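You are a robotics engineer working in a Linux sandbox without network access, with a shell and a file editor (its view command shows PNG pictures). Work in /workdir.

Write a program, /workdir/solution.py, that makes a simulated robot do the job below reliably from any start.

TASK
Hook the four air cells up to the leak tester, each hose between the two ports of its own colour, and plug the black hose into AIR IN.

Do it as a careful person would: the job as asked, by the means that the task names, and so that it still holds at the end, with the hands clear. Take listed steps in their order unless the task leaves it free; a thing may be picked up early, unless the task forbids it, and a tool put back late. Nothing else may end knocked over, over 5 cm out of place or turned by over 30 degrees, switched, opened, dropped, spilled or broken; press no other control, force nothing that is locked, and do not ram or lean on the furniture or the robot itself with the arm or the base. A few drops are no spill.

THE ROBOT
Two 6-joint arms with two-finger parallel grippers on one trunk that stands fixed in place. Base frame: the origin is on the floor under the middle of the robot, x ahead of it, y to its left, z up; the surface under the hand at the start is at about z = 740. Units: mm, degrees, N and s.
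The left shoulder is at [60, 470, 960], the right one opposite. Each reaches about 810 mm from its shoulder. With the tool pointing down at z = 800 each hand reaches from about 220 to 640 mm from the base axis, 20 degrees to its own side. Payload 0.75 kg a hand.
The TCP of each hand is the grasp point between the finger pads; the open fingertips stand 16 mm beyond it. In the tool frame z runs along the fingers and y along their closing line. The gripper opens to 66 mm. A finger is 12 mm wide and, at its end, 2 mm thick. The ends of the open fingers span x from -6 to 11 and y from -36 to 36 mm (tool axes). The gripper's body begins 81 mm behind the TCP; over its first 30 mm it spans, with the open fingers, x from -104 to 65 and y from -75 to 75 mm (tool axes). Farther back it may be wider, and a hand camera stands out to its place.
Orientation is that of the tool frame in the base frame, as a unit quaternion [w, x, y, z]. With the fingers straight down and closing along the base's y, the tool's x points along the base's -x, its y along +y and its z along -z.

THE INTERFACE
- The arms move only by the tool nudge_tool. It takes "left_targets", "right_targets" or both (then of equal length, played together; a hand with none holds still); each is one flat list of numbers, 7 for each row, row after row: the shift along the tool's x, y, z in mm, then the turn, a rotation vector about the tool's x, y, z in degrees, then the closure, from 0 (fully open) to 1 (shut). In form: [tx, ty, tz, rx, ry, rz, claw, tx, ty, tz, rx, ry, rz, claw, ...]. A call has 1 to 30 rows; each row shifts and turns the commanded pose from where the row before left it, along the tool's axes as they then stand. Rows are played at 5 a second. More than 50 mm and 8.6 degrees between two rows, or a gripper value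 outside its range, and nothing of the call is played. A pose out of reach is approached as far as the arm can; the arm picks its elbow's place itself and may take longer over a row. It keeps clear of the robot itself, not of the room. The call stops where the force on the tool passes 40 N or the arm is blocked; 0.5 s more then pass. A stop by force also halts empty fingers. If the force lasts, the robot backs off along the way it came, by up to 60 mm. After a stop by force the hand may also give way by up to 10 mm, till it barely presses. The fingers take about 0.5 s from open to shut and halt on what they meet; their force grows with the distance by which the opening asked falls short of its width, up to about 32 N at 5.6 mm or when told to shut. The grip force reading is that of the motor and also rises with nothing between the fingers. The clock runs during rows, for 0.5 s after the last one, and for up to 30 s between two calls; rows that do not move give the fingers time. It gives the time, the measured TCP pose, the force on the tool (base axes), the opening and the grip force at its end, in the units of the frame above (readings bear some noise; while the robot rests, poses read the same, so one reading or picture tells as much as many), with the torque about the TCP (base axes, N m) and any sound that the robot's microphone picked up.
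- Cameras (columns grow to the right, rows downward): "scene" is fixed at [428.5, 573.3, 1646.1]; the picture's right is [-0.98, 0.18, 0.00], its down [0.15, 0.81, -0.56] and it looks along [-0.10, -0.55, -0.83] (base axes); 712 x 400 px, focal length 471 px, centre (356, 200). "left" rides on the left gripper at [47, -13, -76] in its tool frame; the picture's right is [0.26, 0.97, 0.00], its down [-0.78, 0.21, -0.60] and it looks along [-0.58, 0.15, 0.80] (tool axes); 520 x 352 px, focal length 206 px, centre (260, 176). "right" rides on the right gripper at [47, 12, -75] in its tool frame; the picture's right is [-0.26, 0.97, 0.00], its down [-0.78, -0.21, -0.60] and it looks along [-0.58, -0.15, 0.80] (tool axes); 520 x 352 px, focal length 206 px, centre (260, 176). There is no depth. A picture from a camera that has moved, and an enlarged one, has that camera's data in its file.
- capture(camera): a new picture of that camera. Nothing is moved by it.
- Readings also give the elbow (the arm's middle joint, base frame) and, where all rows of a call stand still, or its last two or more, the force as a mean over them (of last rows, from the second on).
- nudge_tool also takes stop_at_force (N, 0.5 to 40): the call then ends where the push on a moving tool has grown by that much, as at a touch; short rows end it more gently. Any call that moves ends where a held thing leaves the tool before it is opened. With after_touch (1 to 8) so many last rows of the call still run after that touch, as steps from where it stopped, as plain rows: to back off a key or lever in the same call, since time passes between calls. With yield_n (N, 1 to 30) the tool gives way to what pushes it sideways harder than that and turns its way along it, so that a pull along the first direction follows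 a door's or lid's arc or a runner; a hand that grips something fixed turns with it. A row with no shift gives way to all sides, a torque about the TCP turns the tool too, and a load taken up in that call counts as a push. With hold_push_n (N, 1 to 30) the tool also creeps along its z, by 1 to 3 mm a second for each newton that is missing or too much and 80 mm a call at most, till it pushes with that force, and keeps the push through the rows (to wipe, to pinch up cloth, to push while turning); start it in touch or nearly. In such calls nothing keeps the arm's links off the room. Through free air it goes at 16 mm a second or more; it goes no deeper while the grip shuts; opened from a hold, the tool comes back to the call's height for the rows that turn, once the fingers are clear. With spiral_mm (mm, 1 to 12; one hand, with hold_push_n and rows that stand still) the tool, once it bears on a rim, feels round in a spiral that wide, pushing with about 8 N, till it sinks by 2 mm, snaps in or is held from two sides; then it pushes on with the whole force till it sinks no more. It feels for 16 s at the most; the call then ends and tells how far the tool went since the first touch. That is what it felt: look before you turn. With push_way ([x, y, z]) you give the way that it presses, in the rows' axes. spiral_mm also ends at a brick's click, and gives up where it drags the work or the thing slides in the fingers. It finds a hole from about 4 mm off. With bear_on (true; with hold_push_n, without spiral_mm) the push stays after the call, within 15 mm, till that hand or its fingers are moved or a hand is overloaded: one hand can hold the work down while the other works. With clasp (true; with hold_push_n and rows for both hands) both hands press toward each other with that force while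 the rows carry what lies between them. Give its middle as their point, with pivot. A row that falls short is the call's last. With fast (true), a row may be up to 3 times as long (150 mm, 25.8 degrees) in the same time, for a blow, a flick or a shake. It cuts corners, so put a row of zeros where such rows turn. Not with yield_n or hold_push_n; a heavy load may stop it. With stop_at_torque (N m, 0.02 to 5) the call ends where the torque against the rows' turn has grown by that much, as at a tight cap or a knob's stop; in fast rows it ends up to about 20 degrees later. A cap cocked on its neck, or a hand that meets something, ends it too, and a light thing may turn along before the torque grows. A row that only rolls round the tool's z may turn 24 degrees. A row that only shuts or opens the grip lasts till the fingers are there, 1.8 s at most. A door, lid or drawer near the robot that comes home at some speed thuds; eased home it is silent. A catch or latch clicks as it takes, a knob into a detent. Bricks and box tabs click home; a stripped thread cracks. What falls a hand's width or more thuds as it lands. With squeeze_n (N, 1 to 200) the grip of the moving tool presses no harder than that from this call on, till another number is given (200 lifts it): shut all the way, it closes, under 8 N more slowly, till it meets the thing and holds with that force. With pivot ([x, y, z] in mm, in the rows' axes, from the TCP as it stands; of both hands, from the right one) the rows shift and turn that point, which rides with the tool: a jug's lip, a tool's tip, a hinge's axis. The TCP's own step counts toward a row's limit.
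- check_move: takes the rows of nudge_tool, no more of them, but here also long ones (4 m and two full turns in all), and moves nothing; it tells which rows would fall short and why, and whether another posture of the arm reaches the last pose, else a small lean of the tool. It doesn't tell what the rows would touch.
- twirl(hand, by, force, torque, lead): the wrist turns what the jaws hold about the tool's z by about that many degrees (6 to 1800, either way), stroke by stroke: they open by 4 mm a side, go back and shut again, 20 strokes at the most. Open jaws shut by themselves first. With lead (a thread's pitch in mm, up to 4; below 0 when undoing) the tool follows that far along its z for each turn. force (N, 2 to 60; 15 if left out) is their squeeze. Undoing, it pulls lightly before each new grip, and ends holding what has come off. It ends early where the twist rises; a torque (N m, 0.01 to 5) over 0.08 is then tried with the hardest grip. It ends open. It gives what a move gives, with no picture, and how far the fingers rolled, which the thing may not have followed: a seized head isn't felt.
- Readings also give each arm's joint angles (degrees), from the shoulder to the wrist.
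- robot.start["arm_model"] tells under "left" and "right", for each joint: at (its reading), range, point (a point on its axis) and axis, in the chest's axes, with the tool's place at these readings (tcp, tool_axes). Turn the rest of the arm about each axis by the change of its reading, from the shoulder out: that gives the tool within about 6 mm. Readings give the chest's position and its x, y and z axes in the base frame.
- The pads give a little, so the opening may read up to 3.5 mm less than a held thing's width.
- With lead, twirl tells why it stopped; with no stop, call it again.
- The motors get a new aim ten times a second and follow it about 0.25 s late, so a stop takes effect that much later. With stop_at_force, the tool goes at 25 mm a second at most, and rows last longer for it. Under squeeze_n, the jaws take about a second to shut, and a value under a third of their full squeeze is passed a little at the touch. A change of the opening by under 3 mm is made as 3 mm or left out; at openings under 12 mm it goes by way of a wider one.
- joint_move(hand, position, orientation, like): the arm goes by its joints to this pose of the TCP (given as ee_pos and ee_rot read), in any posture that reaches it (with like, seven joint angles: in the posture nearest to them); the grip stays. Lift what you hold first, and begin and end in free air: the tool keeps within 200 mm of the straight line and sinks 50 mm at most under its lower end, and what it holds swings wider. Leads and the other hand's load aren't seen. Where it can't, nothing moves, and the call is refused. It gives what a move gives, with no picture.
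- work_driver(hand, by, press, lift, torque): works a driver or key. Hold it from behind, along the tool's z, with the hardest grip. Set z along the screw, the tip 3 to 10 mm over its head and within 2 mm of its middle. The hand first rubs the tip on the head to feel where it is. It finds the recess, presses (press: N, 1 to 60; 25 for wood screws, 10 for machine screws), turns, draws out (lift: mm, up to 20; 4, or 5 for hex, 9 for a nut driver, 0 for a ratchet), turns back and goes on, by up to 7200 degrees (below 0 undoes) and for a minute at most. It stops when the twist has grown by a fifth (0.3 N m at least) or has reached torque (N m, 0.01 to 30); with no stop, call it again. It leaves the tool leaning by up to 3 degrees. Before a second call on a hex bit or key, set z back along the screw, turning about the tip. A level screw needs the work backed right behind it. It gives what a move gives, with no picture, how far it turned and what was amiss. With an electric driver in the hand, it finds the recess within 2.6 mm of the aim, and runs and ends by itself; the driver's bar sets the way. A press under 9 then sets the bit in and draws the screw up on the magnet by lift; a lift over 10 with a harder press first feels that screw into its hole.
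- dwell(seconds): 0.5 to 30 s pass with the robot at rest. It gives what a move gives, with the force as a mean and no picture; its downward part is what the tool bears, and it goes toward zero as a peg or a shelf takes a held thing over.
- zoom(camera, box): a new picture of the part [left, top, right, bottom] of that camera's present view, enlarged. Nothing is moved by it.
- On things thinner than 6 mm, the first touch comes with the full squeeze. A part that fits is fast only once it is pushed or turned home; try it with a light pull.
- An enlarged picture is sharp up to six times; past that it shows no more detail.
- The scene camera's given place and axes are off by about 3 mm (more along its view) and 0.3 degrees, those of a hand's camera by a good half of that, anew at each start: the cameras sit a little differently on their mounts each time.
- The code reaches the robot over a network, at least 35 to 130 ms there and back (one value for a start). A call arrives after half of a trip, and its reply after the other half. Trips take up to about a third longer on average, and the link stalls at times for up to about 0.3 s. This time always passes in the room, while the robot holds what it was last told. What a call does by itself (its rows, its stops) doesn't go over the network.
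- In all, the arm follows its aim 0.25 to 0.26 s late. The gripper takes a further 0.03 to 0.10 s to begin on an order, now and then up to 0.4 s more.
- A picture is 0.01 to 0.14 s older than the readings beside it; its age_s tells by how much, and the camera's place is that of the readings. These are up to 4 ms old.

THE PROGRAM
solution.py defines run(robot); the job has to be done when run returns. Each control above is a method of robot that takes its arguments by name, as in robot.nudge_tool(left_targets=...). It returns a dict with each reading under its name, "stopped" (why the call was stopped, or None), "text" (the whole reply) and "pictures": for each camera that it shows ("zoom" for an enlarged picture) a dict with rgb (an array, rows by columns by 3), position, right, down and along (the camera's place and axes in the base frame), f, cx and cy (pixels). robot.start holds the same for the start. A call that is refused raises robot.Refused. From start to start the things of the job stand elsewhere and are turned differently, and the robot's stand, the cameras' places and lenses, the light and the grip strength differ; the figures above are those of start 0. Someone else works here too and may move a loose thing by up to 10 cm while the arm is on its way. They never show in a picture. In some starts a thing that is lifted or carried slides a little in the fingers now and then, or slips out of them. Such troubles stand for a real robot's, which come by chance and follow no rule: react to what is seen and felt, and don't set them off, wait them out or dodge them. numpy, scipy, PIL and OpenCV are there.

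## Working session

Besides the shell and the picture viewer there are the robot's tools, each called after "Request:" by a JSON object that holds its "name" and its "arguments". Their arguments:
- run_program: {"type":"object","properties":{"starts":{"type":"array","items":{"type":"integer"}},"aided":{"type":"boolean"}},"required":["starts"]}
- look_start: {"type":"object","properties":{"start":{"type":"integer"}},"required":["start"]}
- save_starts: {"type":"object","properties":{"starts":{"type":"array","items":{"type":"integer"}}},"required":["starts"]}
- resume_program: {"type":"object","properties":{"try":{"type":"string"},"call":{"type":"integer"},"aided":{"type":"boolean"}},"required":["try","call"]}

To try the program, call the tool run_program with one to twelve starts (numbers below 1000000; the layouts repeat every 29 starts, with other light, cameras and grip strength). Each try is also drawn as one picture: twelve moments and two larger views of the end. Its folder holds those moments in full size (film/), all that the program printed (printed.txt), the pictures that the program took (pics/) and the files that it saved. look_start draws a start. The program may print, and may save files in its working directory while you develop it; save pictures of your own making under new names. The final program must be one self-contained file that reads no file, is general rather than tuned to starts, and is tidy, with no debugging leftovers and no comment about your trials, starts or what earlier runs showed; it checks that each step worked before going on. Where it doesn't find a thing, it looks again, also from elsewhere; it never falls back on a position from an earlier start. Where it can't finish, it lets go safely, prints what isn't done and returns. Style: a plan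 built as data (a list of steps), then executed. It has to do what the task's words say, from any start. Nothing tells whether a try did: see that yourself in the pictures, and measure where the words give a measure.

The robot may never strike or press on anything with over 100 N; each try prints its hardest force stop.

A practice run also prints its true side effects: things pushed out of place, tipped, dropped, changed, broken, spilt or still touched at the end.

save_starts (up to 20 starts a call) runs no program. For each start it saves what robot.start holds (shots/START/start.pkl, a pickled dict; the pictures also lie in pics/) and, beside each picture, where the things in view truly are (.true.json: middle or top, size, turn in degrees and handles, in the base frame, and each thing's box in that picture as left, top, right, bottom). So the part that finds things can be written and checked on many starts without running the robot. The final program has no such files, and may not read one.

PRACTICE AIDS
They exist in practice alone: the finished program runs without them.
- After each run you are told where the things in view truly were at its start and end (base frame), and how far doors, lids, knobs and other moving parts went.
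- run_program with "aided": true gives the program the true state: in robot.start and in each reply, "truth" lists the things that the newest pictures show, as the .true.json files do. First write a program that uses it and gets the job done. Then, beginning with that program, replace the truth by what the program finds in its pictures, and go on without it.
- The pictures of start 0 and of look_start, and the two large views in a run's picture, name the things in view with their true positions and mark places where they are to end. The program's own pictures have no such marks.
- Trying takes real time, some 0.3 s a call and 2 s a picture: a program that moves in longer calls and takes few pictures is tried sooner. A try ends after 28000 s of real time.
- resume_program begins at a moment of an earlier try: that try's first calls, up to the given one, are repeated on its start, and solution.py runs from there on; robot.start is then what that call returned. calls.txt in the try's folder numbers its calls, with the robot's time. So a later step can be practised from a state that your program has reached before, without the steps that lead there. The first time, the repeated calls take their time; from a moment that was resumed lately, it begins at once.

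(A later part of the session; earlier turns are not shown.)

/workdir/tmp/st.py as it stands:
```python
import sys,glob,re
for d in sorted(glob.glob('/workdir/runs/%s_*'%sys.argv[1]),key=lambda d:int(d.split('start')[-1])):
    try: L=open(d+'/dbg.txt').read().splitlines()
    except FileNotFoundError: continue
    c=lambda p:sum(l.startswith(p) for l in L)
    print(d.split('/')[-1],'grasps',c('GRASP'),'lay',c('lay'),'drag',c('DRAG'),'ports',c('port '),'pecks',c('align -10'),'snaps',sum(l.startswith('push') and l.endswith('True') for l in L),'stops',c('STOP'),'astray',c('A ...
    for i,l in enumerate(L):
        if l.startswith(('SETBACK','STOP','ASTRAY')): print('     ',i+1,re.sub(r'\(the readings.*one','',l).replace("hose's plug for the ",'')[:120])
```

Request:
{"name": "run_program", "arguments": {"starts": [2,116,122,124,125,128,133,134,135,136,137,138]}}

```text
start 2: the program ran to its end; ended at 673 s after 545 calls; force stops 2, the hardest at 40 N; side effects: none; picture: runs/020_start2/film.png
truly, at the start (base frame, mm): green hose middle [372.0, -295.0, 743.0]; green hose plug middle [425.0, 15.0, 748.0], turned 16.0 degrees; green hose plug middle [309.0, -604.0, 748.0], turned -24.0 degrees; red hose middle [283.0, -109.0, 743.0]; red hose plug middle [277.0, 209.0, 748.0], turned 11.0 degrees; red hose plug middle [286.0, -427.0, 748.0], turned -7.0 degrees; blue hose middle [309.0, -147.0, 744.0]; blue hose plug middle [311.0, 168.0, 748.0], turned 3.0 degrees; blue hose plug middle [212.0, -433.0, 748.0], turned -38.0 degrees; yellow hose middle [390.0, -174.0, 744.0]; yellow hose plug middle [357.0, 143.0, 748.0], turned -179.0 degrees; yellow hose plug middle [423.0, -489.0, 748.0], turned 179.0 degrees; black hose middle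 [341.0, 283.0, 746.0]; black hose plug middle [415.0, 264.0, 748.0], turned 67.0 degrees
truly, at the end (base frame, mm): green hose middle [330.0, -224.0, 756.0]; green hose plug middle [453.0, -3.0, 785.0], turned 87.0 degrees; green hose plug middle [453.0, -431.0, 785.0], turned -89.0 degrees; red hose middle [313.0, -83.0, 761.0]; red hose plug middle [453.0, 113.0, 785.0], turned 1.0 degrees; red hose plug middle [452.0, -263.0, 785.0], turned -77.0 degrees; blue hose middle [314.0, -173.0, 760.0]; blue hose plug middle [452.0, -61.0, 785.0], turned -89.0 degrees; blue hose plug middle [453.0, -347.0, 785.0], turned -75.0 degrees; yellow hose middle [306.0, -99.0, 760.0]; yellow hose plug middle [452.0, 55.0, 785.0], turned 95.0 degrees; yellow hose plug middle [453.0, -179.0, 785.0], turned -91.0 degrees; black hose middle [362.0, 227.0, 756.0]; black hose plug middle [453.0, 171.0, 785.0], turned 88.0 degrees
time 673.4

start 116: the program ran to its end; ended at 823 s after 608 calls; force stops 1, the hardest at 40 N; side effects: none; picture: runs/020_start116/film.png
truly, at the start (base frame, mm): green hose middle [238.0, -223.0, 743.0]; green hose plug middle [226.0, 95.0, 748.0], turned 5.0 degrees; green hose plug middle [246.0, -542.0, 748.0], turned -2.0 degrees; red hose middle [301.0, -154.0, 743.0]; red hose plug middle [306.0, 165.0, 748.0], turned 12.0 degrees; red hose plug middle [292.0, -472.0, 748.0], turned -10.0 degrees; blue hose middle [449.0, -280.0, 743.0]; blue hose plug middle [433.0, 38.0, 748.0], turned 4.0 degrees; blue hose plug middle [459.0, -599.0, 748.0], turned 1.0 degrees; yellow hose middle [379.0, -149.0, 743.0]; yellow hose plug middle [362.0, 169.0, 748.0], turned 6.0 degrees; yellow hose plug middle [392.0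, -468.0, 748.0], turned -1.0 degrees; black hose middle [332.0, 302.0, 746.0]; black hose plug middle [390.0, 267.0, 748.0], turned 64.0 degrees
truly, at the end (base frame, mm): green hose middle [325.0, -210.0, 759.0]; green hose plug middle [453.0, -3.0, 785.0], turned -88.0 degrees; green hose plug middle [453.0, -431.0, 785.0], turned 88.0 degrees; red hose middle [314.0, -75.0, 761.0]; red hose plug middle [453.0, 113.0, 785.0], turned 81.0 degrees; red hose plug middle [453.0, -263.0, 785.0], turned -97.0 degrees; blue hose middle [316.0, -234.0, 760.0]; blue hose plug middle [453.0, -61.0, 785.0], turned 90.0 degrees; blue hose plug middle [453.0, -347.0, 785.0], turned -90.0 degrees; yellow hose middle [296.0, -68.0, 756.0]; yellow hose plug middle [453.0, 55.0, 785.0], turned 79.0 degrees; yellow hose plug middle [453.0, -179.0, 785.0], turned -89.0 degrees; black hose middle [362.0, 227.0, 757.0]; black hose plug middle [453.0, 171.0, 785.0], turned 91.0 degrees
time 823.4

start 122: the program ran to its end; ended at 713 s after 566 calls; force stops 6, the hardest at 40 N; side effects: none; picture: runs/020_start122/film.png
truly, at the start (base frame, mm): green hose middle [375.0, -341.0, 744.0]; green hose plug middle [311.0, -29.0, 748.0], turned 7.0 degrees; green hose plug middle [426.0, -655.0, 748.0], turned 9.0 degrees; red hose middle [343.0, -175.0, 743.0]; red hose plug middle [342.0, 139.0, 748.0], turned 155.0 degrees; red hose plug middle [345.0, -491.0, 748.0], turned -7.0 degrees; blue hose middle [446.0, -297.0, 744.0]; blue hose plug middle [342.0, -2.0, 748.0], turned -130.0 degrees; blue hose plug middle [487.0, -612.0, 748.0], turned -168.0 degrees; yellow hose middle [393.0, -189.0, 743.0]; yellow hose plug middle [397.0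, 124.0, 748.0], turned -1.0 degrees; yellow hose plug middle [449.0, -498.0, 748.0], turned 8.0 degrees; black hose middle [384.0, 246.0, 746.0]; black hose plug middle [447.0, 207.0, 748.0], turned 57.0 degrees
truly, at the end (base frame, mm): green hose middle [375.0, -266.0, 760.0]; green hose plug middle [503.0, -53.0, 785.0], turned -87.0 degrees; green hose plug middle [503.0, -481.0, 785.0], turned 89.0 degrees; red hose middle [364.0, -124.0, 760.0]; red hose plug middle [503.0, 63.0, 785.0], turned 81.0 degrees; red hose plug middle [503.0, -314.0, 784.0], turned -84.0 degrees; blue hose middle [367.0, -225.0, 757.0]; blue hose plug middle [503.0, -111.0, 785.0], turned 88.0 degrees; blue hose plug middle [503.0, -397.0, 785.0], turned -90.0 degrees; yellow hose middle [350.0, -140.0, 756.0]; yellow hose plug middle [503.0, 5.0, 785.0], turned -75.0 degrees; yellow hose plug middle [503.0, -229.0, 785.0], turned -88.0 degrees; black hose middle [412.0, 177.0, 757.0]; black hose plug middle [503.0, 121.0, 785.0], turned 15.0 degrees
time 713.4

start 124: the program ran to its end; ended at 677 s after 542 calls; force stops 2, the hardest at 40 N; side effects: none; picture: runs/020_start124/film.png
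truly, at the start (base frame, mm): green hose middle [290.0, -98.0, 743.0]; green hose plug middle [280.0, 220.0, 748.0], turned 4.0 degrees; green hose plug middle [296.0, -417.0, 748.0], turned -2.0 degrees; red hose middle [329.0, -19.0, 743.0]; red hose plug middle [302.0, 299.0, 748.0], turned 18.0 degrees; red hose plug middle [352.0, -336.0, 748.0], turned -4.0 degrees; blue hose middle [416.0, -159.0, 744.0]; blue hose plug middle [392.0, 156.0, 748.0], turned -1.0 degrees; blue hose plug middle [458.0, -472.0, 748.0], turned 2.0 degrees; yellow hose middle [436.0, -70.0, 743.0]; yellow hose plug middle [461.0, 248.0, 748.0], turned -3.0 degrees; yellow hose plug middle [406.0, -387.0, 748.0], turned -1.0 degrees; black hose middle [395.0, 359.0, 746.0]; black hose plug middle [476.0, 307.0, 748.0], turned 48.0 degrees
truly, at the end (base frame, mm): green hose middle [377.0, -118.0, 756.0]; green hose plug middle [502.0, 97.0, 785.0], turned -75.0 degrees; green hose plug middle [502.0, -331.0, 785.0], turned -88.0 degrees; red hose middle [365.0, 18.0, 758.0]; red hose plug middle [503.0, 213.0, 785.0], turned 87.0 degrees; red hose plug middle [503.0, -163.0, 785.0], turned -90.0 degrees; blue hose middle [356.0, -80.0, 760.0]; blue hose plug middle [503.0, 39.0, 785.0], turned -88.0 degrees; blue hose plug middle [503.0, -247.0, 785.0], turned -87.0 degrees; yellow hose middle [352.0, 8.0, 757.0]; yellow hose plug middle [503.0, 155.0, 785.0], turned 84.0 degrees; yellow hose plug middle [503.0, -79.0, 785.0], turned 88.0 degrees; black hose middle [412.0, 328.0, 755.0]; black hose plug middle [503.0, 271.0, 785.0], turned 88.0 degrees
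time 676.7

start 125: the program ran to its end; ended at 685 s after 534 calls; force stops 3, the hardest at 40 N; side effects: none; picture: runs/020_start125/film.png
truly, at the start (base frame, mm): green hose middle [309.0, -202.0, 743.0]; green hose plug middle [313.0, 107.0, 748.0], turned -18.0 degrees; green hose plug middle [357.0, -513.0, 748.0], turned -1.0 degrees; red hose middle [352.0, -111.0, 744.0]; red hose plug middle [342.0, 207.0, 748.0], turned 7.0 degrees; red hose plug middle [336.0, -427.0, 748.0], turned 37.0 degrees; blue hose middle [408.0, -198.0, 743.0]; blue hose plug middle [406.0, 121.0, 748.0], turned 2.0 degrees; blue hose plug middle [406.0, -516.0, 748.0], turned -1.0 degrees; yellow hose middle [492.0, -166.0, 743.0]; yellow hose plug middle [480.0, 153.0, 748.0], turned 5.0 degrees; yellow hose plug middle [500.0, -484.0, 748.0], turned -2.0 degrees; black hose middle [378.0, 326.0, 746.0]; black hose plug middle [431.0, 271.0, 748.0], turned 57.0 degrees
truly, at the end (base frame, mm): green hose middle [377.0, -168.0, 760.0]; green hose plug middle [503.0, 47.0, 785.0], turned -77.0 degrees; green hose plug middle [502.0, -381.0, 786.0], turned -97.0 degrees; red hose middle [364.0, -24.0, 759.0]; red hose plug middle [503.0, 163.0, 785.0], turned 85.0 degrees; red hose plug middle [503.0, -213.0, 785.0], turned -82.0 degrees; blue hose middle [351.0, -162.0, 756.0]; blue hose plug middle [503.0, -11.0, 785.0], turned -65.0 degrees; blue hose plug middle [503.0, -297.0, 785.0], turned -88.0 degrees; yellow hose middle [349.0, 2.0, 756.0]; yellow hose plug middle [503.0, 105.0, 785.0], turned -85.0 degrees; yellow hose plug middle [503.0, -129.0, 785.0], turned 90.0 degrees; black hose middle [411.0, 279.0, 757.0]; black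 hose plug middle [503.0, 221.0, 785.0], turned 85.0 degrees
time 684.6

start 128: the program ran to its end; ended at 651 s after 507 calls; force stops 2, the hardest at 40 N; side effects: none; picture: runs/020_start128/film.png
truly, at the start (base frame, mm): green hose middle [362.0, -60.0, 743.0]; green hose plug middle [360.0, 259.0, 748.0], turned 3.0 degrees; green hose plug middle [360.0, -378.0, 748.0], turned -4.0 degrees; red hose middle [400.0, -37.0, 743.0]; red hose plug middle [403.0, 282.0, 748.0], turned 12.0 degrees; red hose plug middle [395.0, -355.0, 748.0], turned -10.0 degrees; blue hose middle [441.0, -134.0, 743.0]; blue hose plug middle [463.0, 183.0, 748.0], turned -3.0 degrees; blue hose plug middle [415.0, -452.0, 748.0], turned -6.0 degrees; yellow hose middle [517.0, -100.0, 743.0]; yellow hose plug middle [525.0, 218.0, 748.0], turned 1.0 degrees; yellow hose plug middle [504.0, -419.0, 748.0], turned -6.0 degrees; black hose middle [447.0, 352.0, 746.0]; black hose plug middle [528.0, 304.0, 748.0], turned 32.0 degrees
truly, at the end (base frame, mm): green hose middle [427.0, -110.0, 760.0]; green hose plug middle [553.0, 97.0, 785.0], turned -77.0 degrees; green hose plug middle [553.0, -331.0, 785.0], turned -89.0 degrees; red hose middle [416.0, 10.0, 759.0]; red hose plug middle [553.0, 212.0, 785.0], turned 87.0 degrees; red hose plug middle [553.0, -163.0, 785.0], turned -86.0 degrees; blue hose middle [412.0, -69.0, 760.0]; blue hose plug middle [553.0, 39.0, 785.0], turned -80.0 degrees; blue hose plug middle [553.0, -247.0, 785.0], turned -89.0 degrees; yellow hose middle [430.0, 36.0, 757.0]; yellow hose plug middle [553.0, 155.0, 785.0], turned -84.0 degrees; yellow hose plug middle [553.0, -79.0, 785.0], turned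 -92.0 degrees; black hose middle [462.0, 329.0, 755.0]; black hose plug middle [553.0, 271.0, 784.0], turned 86.0 degrees
time 650.9

start 133: the program ran to its end; ended at 762 s after 597 calls; force stops 2, the hardest at 40 N; side effects: none; picture: runs/020_start133/film.png
truly, at the start (base frame, mm): green hose middle [349.0, -102.0, 743.0]; green hose plug middle [335.0, 216.0, 748.0], turned 5.0 degrees; green hose plug middle [358.0, -421.0, 748.0], turned -2.0 degrees; red hose middle [382.0, -175.0, 743.0]; red hose plug middle [394.0, 144.0, 748.0], turned 11.0 degrees; red hose plug middle [367.0, -493.0, 748.0], turned -11.0 degrees; blue hose middle [478.0, -166.0, 744.0]; blue hose plug middle [541.0, 139.0, 748.0], turned 1.0 degrees; blue hose plug middle [443.0, -475.0, 748.0], turned 8.0 degrees; yellow hose middle [501.0, -164.0, 743.0]; yellow hose plug middle [501.0, 155.0, 748.0], turned -5.0 degrees; yellow hose plug middle [503.0, -483.0, 748.0], turned -4.0 degrees; black hose middle [422.0, 300.0, 746.0]; black hose plug middle [459.0, 240.0, 748.0], turned 53.0 degrees
truly, at the end (base frame, mm): green hose middle [426.0, -220.0, 761.0]; green hose plug middle [553.0, -3.0, 785.0], turned -87.0 degrees; green hose plug middle [553.0, -431.0, 785.0], turned -11.0 degrees; red hose middle [414.0, -76.0, 759.0]; red hose plug middle [553.0, 113.0, 785.0], turned 47.0 degrees; red hose plug middle [553.0, -263.0, 785.0], turned -89.0 degrees; blue hose middle [405.0, -189.0, 758.0]; blue hose plug middle [553.0, -61.0, 785.0], turned 89.0 degrees; blue hose plug middle [553.0, -347.0, 785.0], turned -90.0 degrees; yellow hose middle [414.0, -75.0, 759.0]; yellow hose plug middle [553.0, 55.0, 785.0], turned -69.0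 degrees; yellow hose plug middle [553.0, -179.0, 785.0], turned -92.0 degrees; black hose middle [461.0, 230.0, 758.0]; black hose plug middle [553.0, 171.0, 785.0], turned 88.0 degrees
time 761.7

start 134: the program ran to its end; ended at 601 s after 490 calls; force stops 0; side effects: none; picture: runs/020_start134/film.png
truly, at the start (base frame, mm): green hose middle [327.0, -220.0, 745.0]; green hose plug middle [290.0, 95.0, 748.0], turned 3.0 degrees; green hose plug middle [365.0, -533.0, 748.0], turned -3.0 degrees; red hose middle [329.0, -169.0, 744.0]; red hose plug middle [352.0, 145.0, 748.0], turned 83.0 degrees; red hose plug middle [316.0, -484.0, 748.0], turned -180.0 degrees; blue hose middle [349.0, -124.0, 744.0]; blue hose plug middle [309.0, 192.0, 748.0], turned -175.0 degrees; blue hose plug middle [379.0, -441.0, 748.0], turned -177.0 degrees; yellow hose middle [455.0, -144.0, 743.0]; yellow hose plug middle [454.0, 174.0, 748.0], turned 3.0 degrees; yellow hose plug middle [453.0, -463.0, 748.0], turned -4.0 degrees; black hose middle [376.0, 332.0, 746.0]; black hose plug middle [424.0, 271.0, 748.0], turned 53.0 degrees
truly, at the end (base frame, mm): green hose middle [385.0, -152.0, 762.0]; green hose plug middle [502.0, 47.0, 785.0], turned -88.0 degrees; green hose plug middle [503.0, -381.0, 785.0], turned -89.0 degrees; red hose middle [369.0, -36.0, 762.0]; red hose plug middle [503.0, 163.0, 785.0], turned 88.0 degrees; red hose plug middle [502.0, -213.0, 785.0], turned -90.0 degrees; blue hose middle [351.0, -159.0, 757.0]; blue hose plug middle [503.0, -11.0, 785.0], turned -73.0 degrees; blue hose plug middle [503.0, -297.0, 785.0], turned -89.0 degrees; yellow hose middle [346.0, -23.0, 755.0]; yellow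 hose plug middle [503.0, 105.0, 785.0], turned 21.0 degrees; yellow hose plug middle [503.0, -129.0, 785.0], turned -86.0 degrees; black hose middle [411.0, 279.0, 758.0]; black hose plug middle [503.0, 221.0, 785.0], turned 87.0 degrees
time 601.2

start 135: the program did not end by itself; ended at 517 s after 394 calls; force stops 1, the hardest at 40 N; side effects: none; picture: runs/020_start135/film.png
truly, at the start (base frame, mm): green hose middle [317.0, -252.0, 743.0]; green hose plug middle [314.0, 66.0, 748.0], turned 3.0 degrees; green hose plug middle [317.0, -571.0, 748.0], turned -3.0 degrees; red hose middle [288.0, -161.0, 743.0]; red hose plug middle [283.0, 157.0, 748.0], turned 14.0 degrees; red hose plug middle [290.0, -480.0, 748.0], turned -8.0 degrees; blue hose middle [443.0, -272.0, 743.0]; blue hose plug middle [439.0, 46.0, 748.0], turned 3.0 degrees; blue hose plug middle [462.0, -589.0, 748.0], turned 14.0 degrees; yellow hose middle [415.0, -198.0, 743.0]; yellow hose plug middle [434.0, 120.0, 748.0], turned -1.0 degrees; yellow hose plug middle [391.0, -516.0, 748.0], turned -8.0 degrees; black hose middle [334.0, 278.0, 746.0]; black hose plug middle [398.0, 241.0, 748.0], turned 67.0 degrees
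truly, at the end (base frame, mm): green hose middle [319.0, -231.0, 750.0]; green hose plug middle [453.0, -3.0, 785.0], turned 87.0 degrees; green hose plug middle [317.0, -541.0, 748.0], turned -41.0 degrees; red hose middle [314.0, -75.0, 758.0]; red hose plug middle [453.0, 113.0, 785.0], turned 63.0 degrees; red hose plug middle [452.0, -263.0, 785.0], turned -91.0 degrees; blue hose middle [356.0, -268.0, 752.0]; blue hose plug middle [453.0, -61.0, 785.0], turned -89.0 degrees; blue hose plug middle [450.0, -552.0, 748.0], turned 26.0 degrees; yellow hose middle [340.0, -175.0, 749.0]; yellow hose plug middle [453.0, 55.0, 785.0], turned 89.0 degrees; yellow hose plug middle [386.0, -479.0, 748.0], turned -158.0 degrees; black hose middle [334.0, 278.0, 746.0]; black hose plug middle [398.0, 241.0, 748.0], turned 67.0 degrees

start 136: the program ran to its end; ended at 704 s after 548 calls; force stops 0; side effects: none; picture: runs/020_start136/film.png
truly, at the start (base frame, mm): green hose middle [245.0, -5.0, 743.0]; green hose plug middle [230.0, 314.0, 748.0], turned 5.0 degrees; green hose plug middle [256.0, -323.0, 748.0], turned -1.0 degrees; red hose middle [303.0, -11.0, 743.0]; red hose plug middle [301.0, 307.0, 748.0], turned 13.0 degrees; red hose plug middle [302.0, -330.0, 748.0], turned -8.0 degrees; blue hose middle [353.0, -100.0, 743.0]; blue hose plug middle [333.0, 218.0, 748.0], turned 5.0 degrees; blue hose plug middle [368.0, -418.0, 748.0], turned 2.0 degrees; yellow hose middle [410.0, -38.0, 743.0]; yellow hose plug middle [381.0, 279.0, 748.0], turned 8.0 degrees; yellow hose plug middle [434.0, -356.0, 748.0], turned 1.0 degrees; black hose middle [340.0, 424.0, 746.0]; black hose plug middle [413.0, 381.0, 748.0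], turned 51.0 degrees
truly, at the end (base frame, mm): green hose middle [326.0, -67.0, 761.0]; green hose plug middle [453.0, 147.0, 785.0], turned 80.0 degrees; green hose plug middle [453.0, -281.0, 785.0], turned -87.0 degrees; red hose middle [314.0, 77.0, 759.0]; red hose plug middle [453.0, 263.0, 785.0], turned 89.0 degrees; red hose plug middle [453.0, -113.0, 785.0], turned -90.0 degrees; blue hose middle [300.0, -52.0, 758.0]; blue hose plug middle [453.0, 89.0, 785.0], turned -82.0 degrees; blue hose plug middle [453.0, -197.0, 785.0], turned 48.0 degrees; yellow hose middle [300.0, 65.0, 755.0]; yellow hose plug middle [453.0, 205.0, 785.0], turned 88.0 degrees; yellow hose plug middle [453.0, -29.0, 785.0], turned -78.0 degrees; black hose middle [362.0, 379.0, 755.0]; black hose plug middle [453.0, 321.0, 785.0], turned 85.0 degrees
time 703.5

start 137: the program ran to its end; ended at 589 s after 488 calls; force stops 0; side effects: none; picture: runs/020_start137/film.png
truly, at the start (base frame, mm): green hose middle [303.0, -182.0, 745.0]; green hose plug middle [241.0, 125.0, 748.0], turned 19.0 degrees; green hose plug middle [311.0, -499.0, 748.0], turned 2.0 degrees; red hose middle [302.0, -33.0, 747.0]; red hose plug middle [279.0, 284.0, 748.0], turned 6.0 degrees; red hose plug middle [296.0, -350.0, 748.0], turned 11.0 degrees; blue hose middle [374.0, -42.0, 744.0]; blue hose plug middle [328.0, 272.0, 748.0], turned -177.0 degrees; blue hose plug middle [425.0, -356.0, 748.0], turned -170.0 degrees; yellow hose middle [356.0, -63.0, 743.0]; yellow hose plug middle [397.0, 237.0, 748.0], turned 160.0 degrees; yellow hose plug middle [376.0, -358.0, 748.0], turned 28.0 degrees; black hose middle [347.0, 372.0, 746.0]; black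 hose plug middle [428.0, 349.0, 748.0], turned 61.0 degrees
truly, at the end (base frame, mm): green hose middle [329.0, -116.0, 763.0]; green hose plug middle [453.0, 97.0, 785.0], turned -87.0 degrees; green hose plug middle [452.0, -331.0, 785.0], turned 90.0 degrees; red hose middle [327.0, 26.0, 764.0]; red hose plug middle [453.0, 213.0, 785.0], turned -98.0 degrees; blue hose middle [311.0, -82.0, 758.0]; blue hose plug middle [453.0, 39.0, 785.0], turned 88.0 degrees; blue hose plug middle [452.0, -247.0, 785.0], turned -77.0 degrees; yellow hose middle [317.0, -12.0, 756.0]; yellow hose plug middle [453.0, 155.0, 785.0], turned 86.0 degrees; black hose middle [362.0, 329.0, 755.0]; black hose plug middle [453.0, 271.0, 785.0], turned 90.0 degrees
time 589.5

start 138: the program ran to its end; ended at 609 s after 490 calls; force stops 0; side effects: none; picture: runs/020_start138/film.png
truly, at the start (base frame, mm): green hose middle [310.0, -134.0, 743.0]; green hose plug middle [307.0, 184.0, 748.0], turned 3.0 degrees; green hose plug middle [309.0, -453.0, 748.0], turned -3.0 degrees; red hose middle [337.0, -24.0, 743.0]; red hose plug middle [328.0, 294.0, 748.0], turned 15.0 degrees; red hose plug middle [343.0, -342.0, 748.0], turned -7.0 degrees; blue hose middle [430.0, -140.0, 744.0]; blue hose plug middle [388.0, 173.0, 748.0], turned 6.0 degrees; blue hose plug middle [491.0, -450.0, 748.0], turned 8.0 degrees; yellow hose middle [472.0, -91.0, 744.0]; yellow hose plug middle [443.0, 221.0, 749.0], turned -62.0 degrees; yellow hose plug middle [437.0, -403.0, 749.0], turned 111.0 degrees; black hose middle [389.0, 378.0, 746.0]; black hose plug middle [462.0, 343.0, 748.0], turned 59.0 degrees
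truly, at the end (base frame, mm): green hose middle [375.0, -115.0, 766.0]; green hose plug middle [503.0, 97.0, 785.0], turned -87.0 degrees; green hose plug middle [502.0, -331.0, 785.0], turned -96.0 degrees; red hose middle [363.0, 20.0, 760.0]; red hose plug middle [503.0, 213.0, 785.0], turned 76.0 degrees; red hose plug middle [502.0, -163.0, 785.0], turned -85.0 degrees; blue hose middle [351.0, -107.0, 756.0]; blue hose plug middle [503.0, 39.0, 785.0], turned -83.0 degrees; blue hose plug middle [503.0, -247.0, 785.0], turned -88.0 degrees; yellow hose middle [357.0, 19.0, 762.0]; yellow hose plug middle [503.0, 155.0, 785.0], turned -94.0 degrees; yellow hose plug middle [503.0, -79.0, 785.0], turned 93.0 degrees; black hose middle [412.0, 327.0, 755.0]; black hose plug middle [503.0, 271.0, 785.0], turned 91.0 degrees
time 609.4
```

```bash
cd /workdir; tail -20 runs/020_start135/printed.txt; tail -5 runs/020_start135/calls.txt; tail -12 runs/020_start135/dbg.txt | cut -c1-150; python3 tmp/st.py 020 | cut -c1-150 | grep -v STOP; tail -30 runs/020_start137/dbg.txt | grep -v "pic\|cal"
```

```text
390 503.0 s nudge_tool
391 503.8 s nudge_tool
392 504.2 s zoom
393 517.1 s nudge_tool
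394 517.1 s zoom
push 0.00 [2.52 0.15 0.12] [-8.5 -8.1  5.1] False
push 0.00 [3.89 0.2  0.16] [-12.6  -6.6   6.5] False
push 3.50 [5.09 0.12 0.06] [-15.8  -9.3   9.6] False
push 7.00 [7.09 0.1  0.09] [-14.9  -9.1   6.1] False
push 7.00 [7.5  0.06 0.11] [-17.5  -6.4   6.3] False
push 10.50 [ 8.37  0.23 -0.09] [-20.4  -7.3   6.6] False
push 14.00 [ 8.88  0.19 -0.07] [-22.3  -8.    5.7] False
push 17.50 [ 9.79  0.   -0.05] [-26.3  -8.1   7.3] False
push 21.00 [12.48 -0.04  0.08] [-24.3  -5.5   3.2] True
  pic 90 seat
seat red 0.61 [-0.78  0.17  0.19] [ 0.51 -0.05  0.1 ]
===== connect the yellow hose's plug for the rack 9 t 503.80
020_start2 grasps 10 lay 1 drag 0 ports 9 pecks 11 snaps 9 stops 2 astray 0 maxF 35.0
020_start116 grasps 13 lay 4 drag 1 ports 9 pecks 10 snaps 9 stops 1 astray 0 maxF 38.5
      353 SETBACK the blue rack sits badly in the fingers
020_start122 grasps 10 lay 0 drag 0 ports 10 pecks 12 snaps 9 stops 6 astray 0 maxF 35.0
      258 SETBACK the yellow rack is not in the fingers
020_start124 grasps 10 lay 1 drag 0 ports 9 pecks 9 snaps 9 stops 2 astray 0 maxF 28.0
      239 SETBACK the blue tester was not found
      252 SETBACK the blue tester was not found
      265 SETBACK the blue tester was not found
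020_start125 grasps 10 lay 1 drag 2 ports 9 pecks 9 snaps 9 stops 3 astray 0 maxF 28.0
020_start128 grasps 10 lay 1 drag 1 ports 9 pecks 9 snaps 9 stops 2 astray 0 maxF 31.5
020_start133 grasps 11 lay 0 drag 1 ports 13 pecks 14 snaps 9 stops 3 astray 0 maxF 24.5
      144 SETBACK the blue tester has left the fingers
      160 SETBACK the right arm was held up
020_start134 grasps 10 lay 1 drag 0 ports 9 pecks 9 snaps 9 stops 0 astray 0 maxF 31.5
020_start135 grasps 5 lay 0 drag 3 ports 6 pecks 5 snaps 5 stops 2 astray 0 maxF 35.0
020_start136 grasps 13 lay 4 drag 0 ports 9 pecks 9 snaps 9 stops 0 astray 0 maxF 28.0
020_start137 grasps 10 lay 1 drag 0 ports 9 pecks 9 snaps 9 stops 0 astray 0 maxF 21.0
020_start138 grasps 10 lay 1 drag 0 ports 9 pecks 9 snaps 9 stops 0 astray 0 maxF 24.5
align -10 [-10.88   0.22  -0.87] [0. 0.] [-8.7  7.3  7.4]
align -6.50 [-6.4   0.08 -0.18] [0. 0.] [-7.9  7.2  5.4]
align -3.50 [-3.08 -0.13 -0.1 ] [0. 0.] [-7.8  7.5  4.5]
push 0.00 [-1.27 -0.23 -1.41] [-8.3  8.1  6. ] False
push 0.00 [-0.56 -0.68 -1.77] [ -4.1  -1.2 -10.2] False
push 3.50 [ 1.5  -0.13  0.46] [-5.   1.6 -5.4] False
push 3.50 [3.46 0.   0.33] [-14.2  10.6   6.8] False
push 3.50 [5.6  0.17 0.19] [-14.1   8.8   7.4] False
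push 3.50 [ 7.08 -0.22  0.21] [-18.6   7.5  11.6] False
push 7.00 [ 7.41 -0.3   0.16] [-7.6 -4.4 -1. ] False
push 10.50 [ 8.33 -0.03  0.08] [-20.2   2.1   2.1] False
push 14.00 [10.03 -0.07  0.24] [-20.6   3.9   6.7] False
push 14.00 [11.55  0.01  0.21] [-23.8   8.5   7.8] True
seat black 0.57 [-0.29 -0.01  0.14] [ 0.83 -0.45 -0.5 ]
===== secure the green hose's plug for the tester 6 t 566.20
seat green 0.69 [-1.52 -0.31  0.15] [ 1.54  0.28 -2.28]
===== secure the yellow hose's plug for the tester 6 t 570.30
seat yellow 0.69 [-1.37  0.02  0.05] [ 0.73 -0.1  -0.79]
===== secure the blue hose's plug for the tester 6 t 574.10
seat blue 0.68 [-0.66  0.3   0.02] [ 1.72  0.23 -2.44]
===== secure the red hose's plug for the tester 6 t 577.50
seat red 0.67 [-1.3  -0.11  0.5 ] [ 1.08  0.16 -1.18]
===== secure the black hose's plug for the tester 6 t 581.40
seat black 0.61 [-0.21 -0.01 -0.1 ] [ 0.39 -0.01 -0.34]
```

View /workdir/runs/020_start137/film.png

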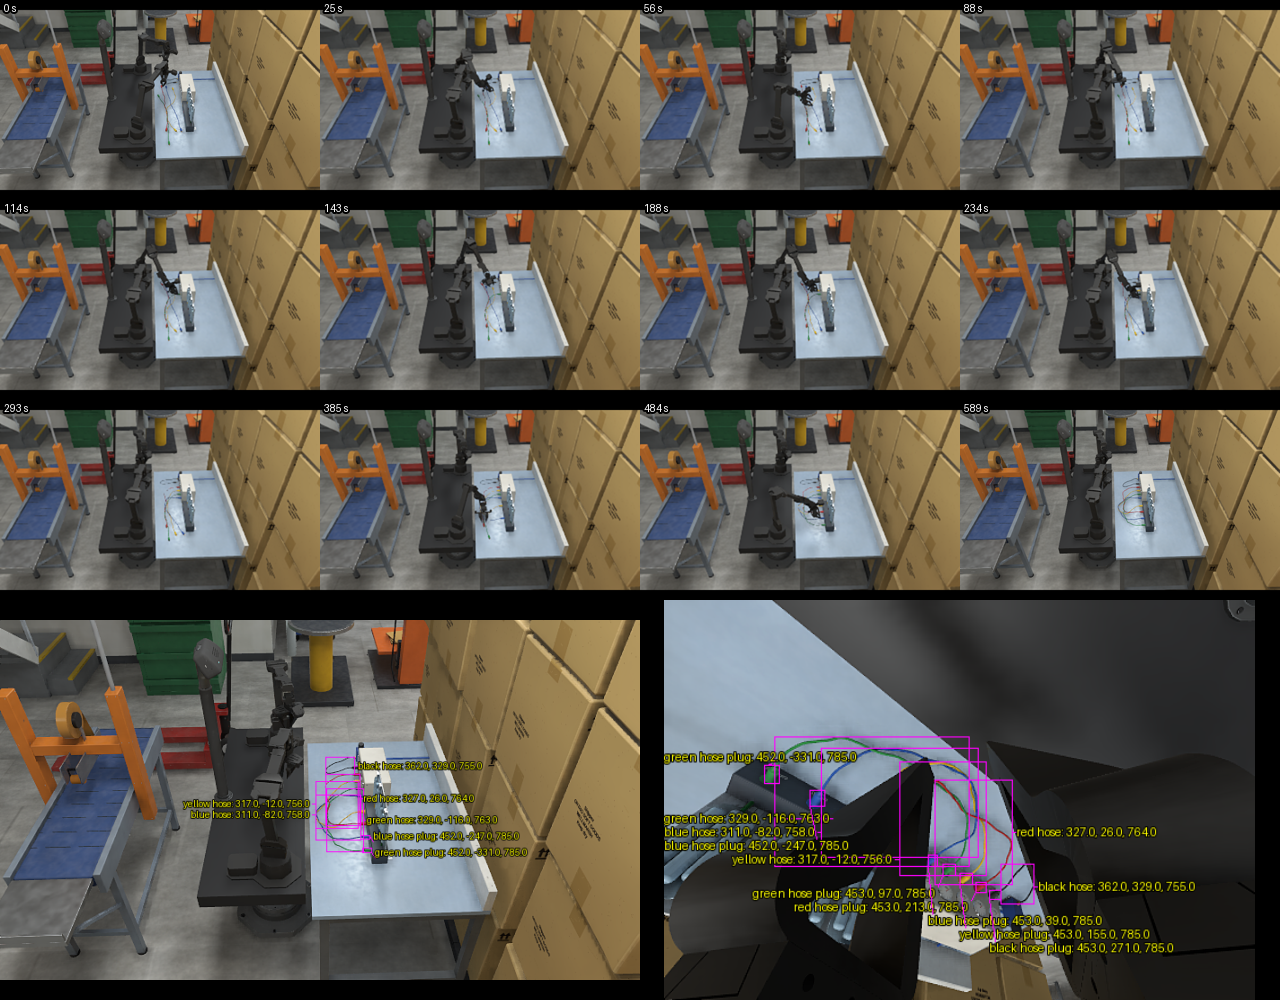

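```bash
cd /workdir; ls; ls runs | tail -15; ls runs/020_start135 runs/020_start135/pics | tail -30; wc -l dev/*.py solution.py
```

```text
dev
dev_014
dev_018
pics
runs
shots
solution.py
start0
tmp
019_start2
019_start24
019_start7
020_start116
020_start122
020_start124
020_start125
020_start128
020_start133
020_start134
020_start135
020_start136
020_start137
020_start138
020_start2
359_zoom.json
359_zoom.png
362_zoom.json
362_zoom.png
366_zoom.json
366_zoom.png
370_zoom.json
370_zoom.png
373_zoom.json
373_zoom.png
376_zoom.json
376_zoom.png
378_zoom.json
378_zoom.png
381_zoom.json
381_zoom.png
394_zoom.json
394_zoom.png
397_zoom.json
397_zoom.png
400_zoom.json
400_zoom.png
409_zoom.json
409_zoom.png
411_zoom.json
411_zoom.png
434_zoom.json
434_zoom.png
436_zoom.json
436_zoom.png
     8 dev/build.py
    25 dev/dbg.py
     1 dev/empty.py
    45 dev/exp2.py
    56 dev/exp3.py
    19 dev/exp4.py
    31 dev/kin.py
   189 dev/p1_geo.py
   290 dev/p2_vis.py
   252 dev/p3_arm.py
   163 dev/p4_job.py
   532 dev/p5_plug.py
   175 dev/p6_plan.py
    16 dev/plot.py
    39 dev/vis0.py
    65 dev/x1.py
    28 dev/x2.py
  1626 solution.py
  3560 total
```

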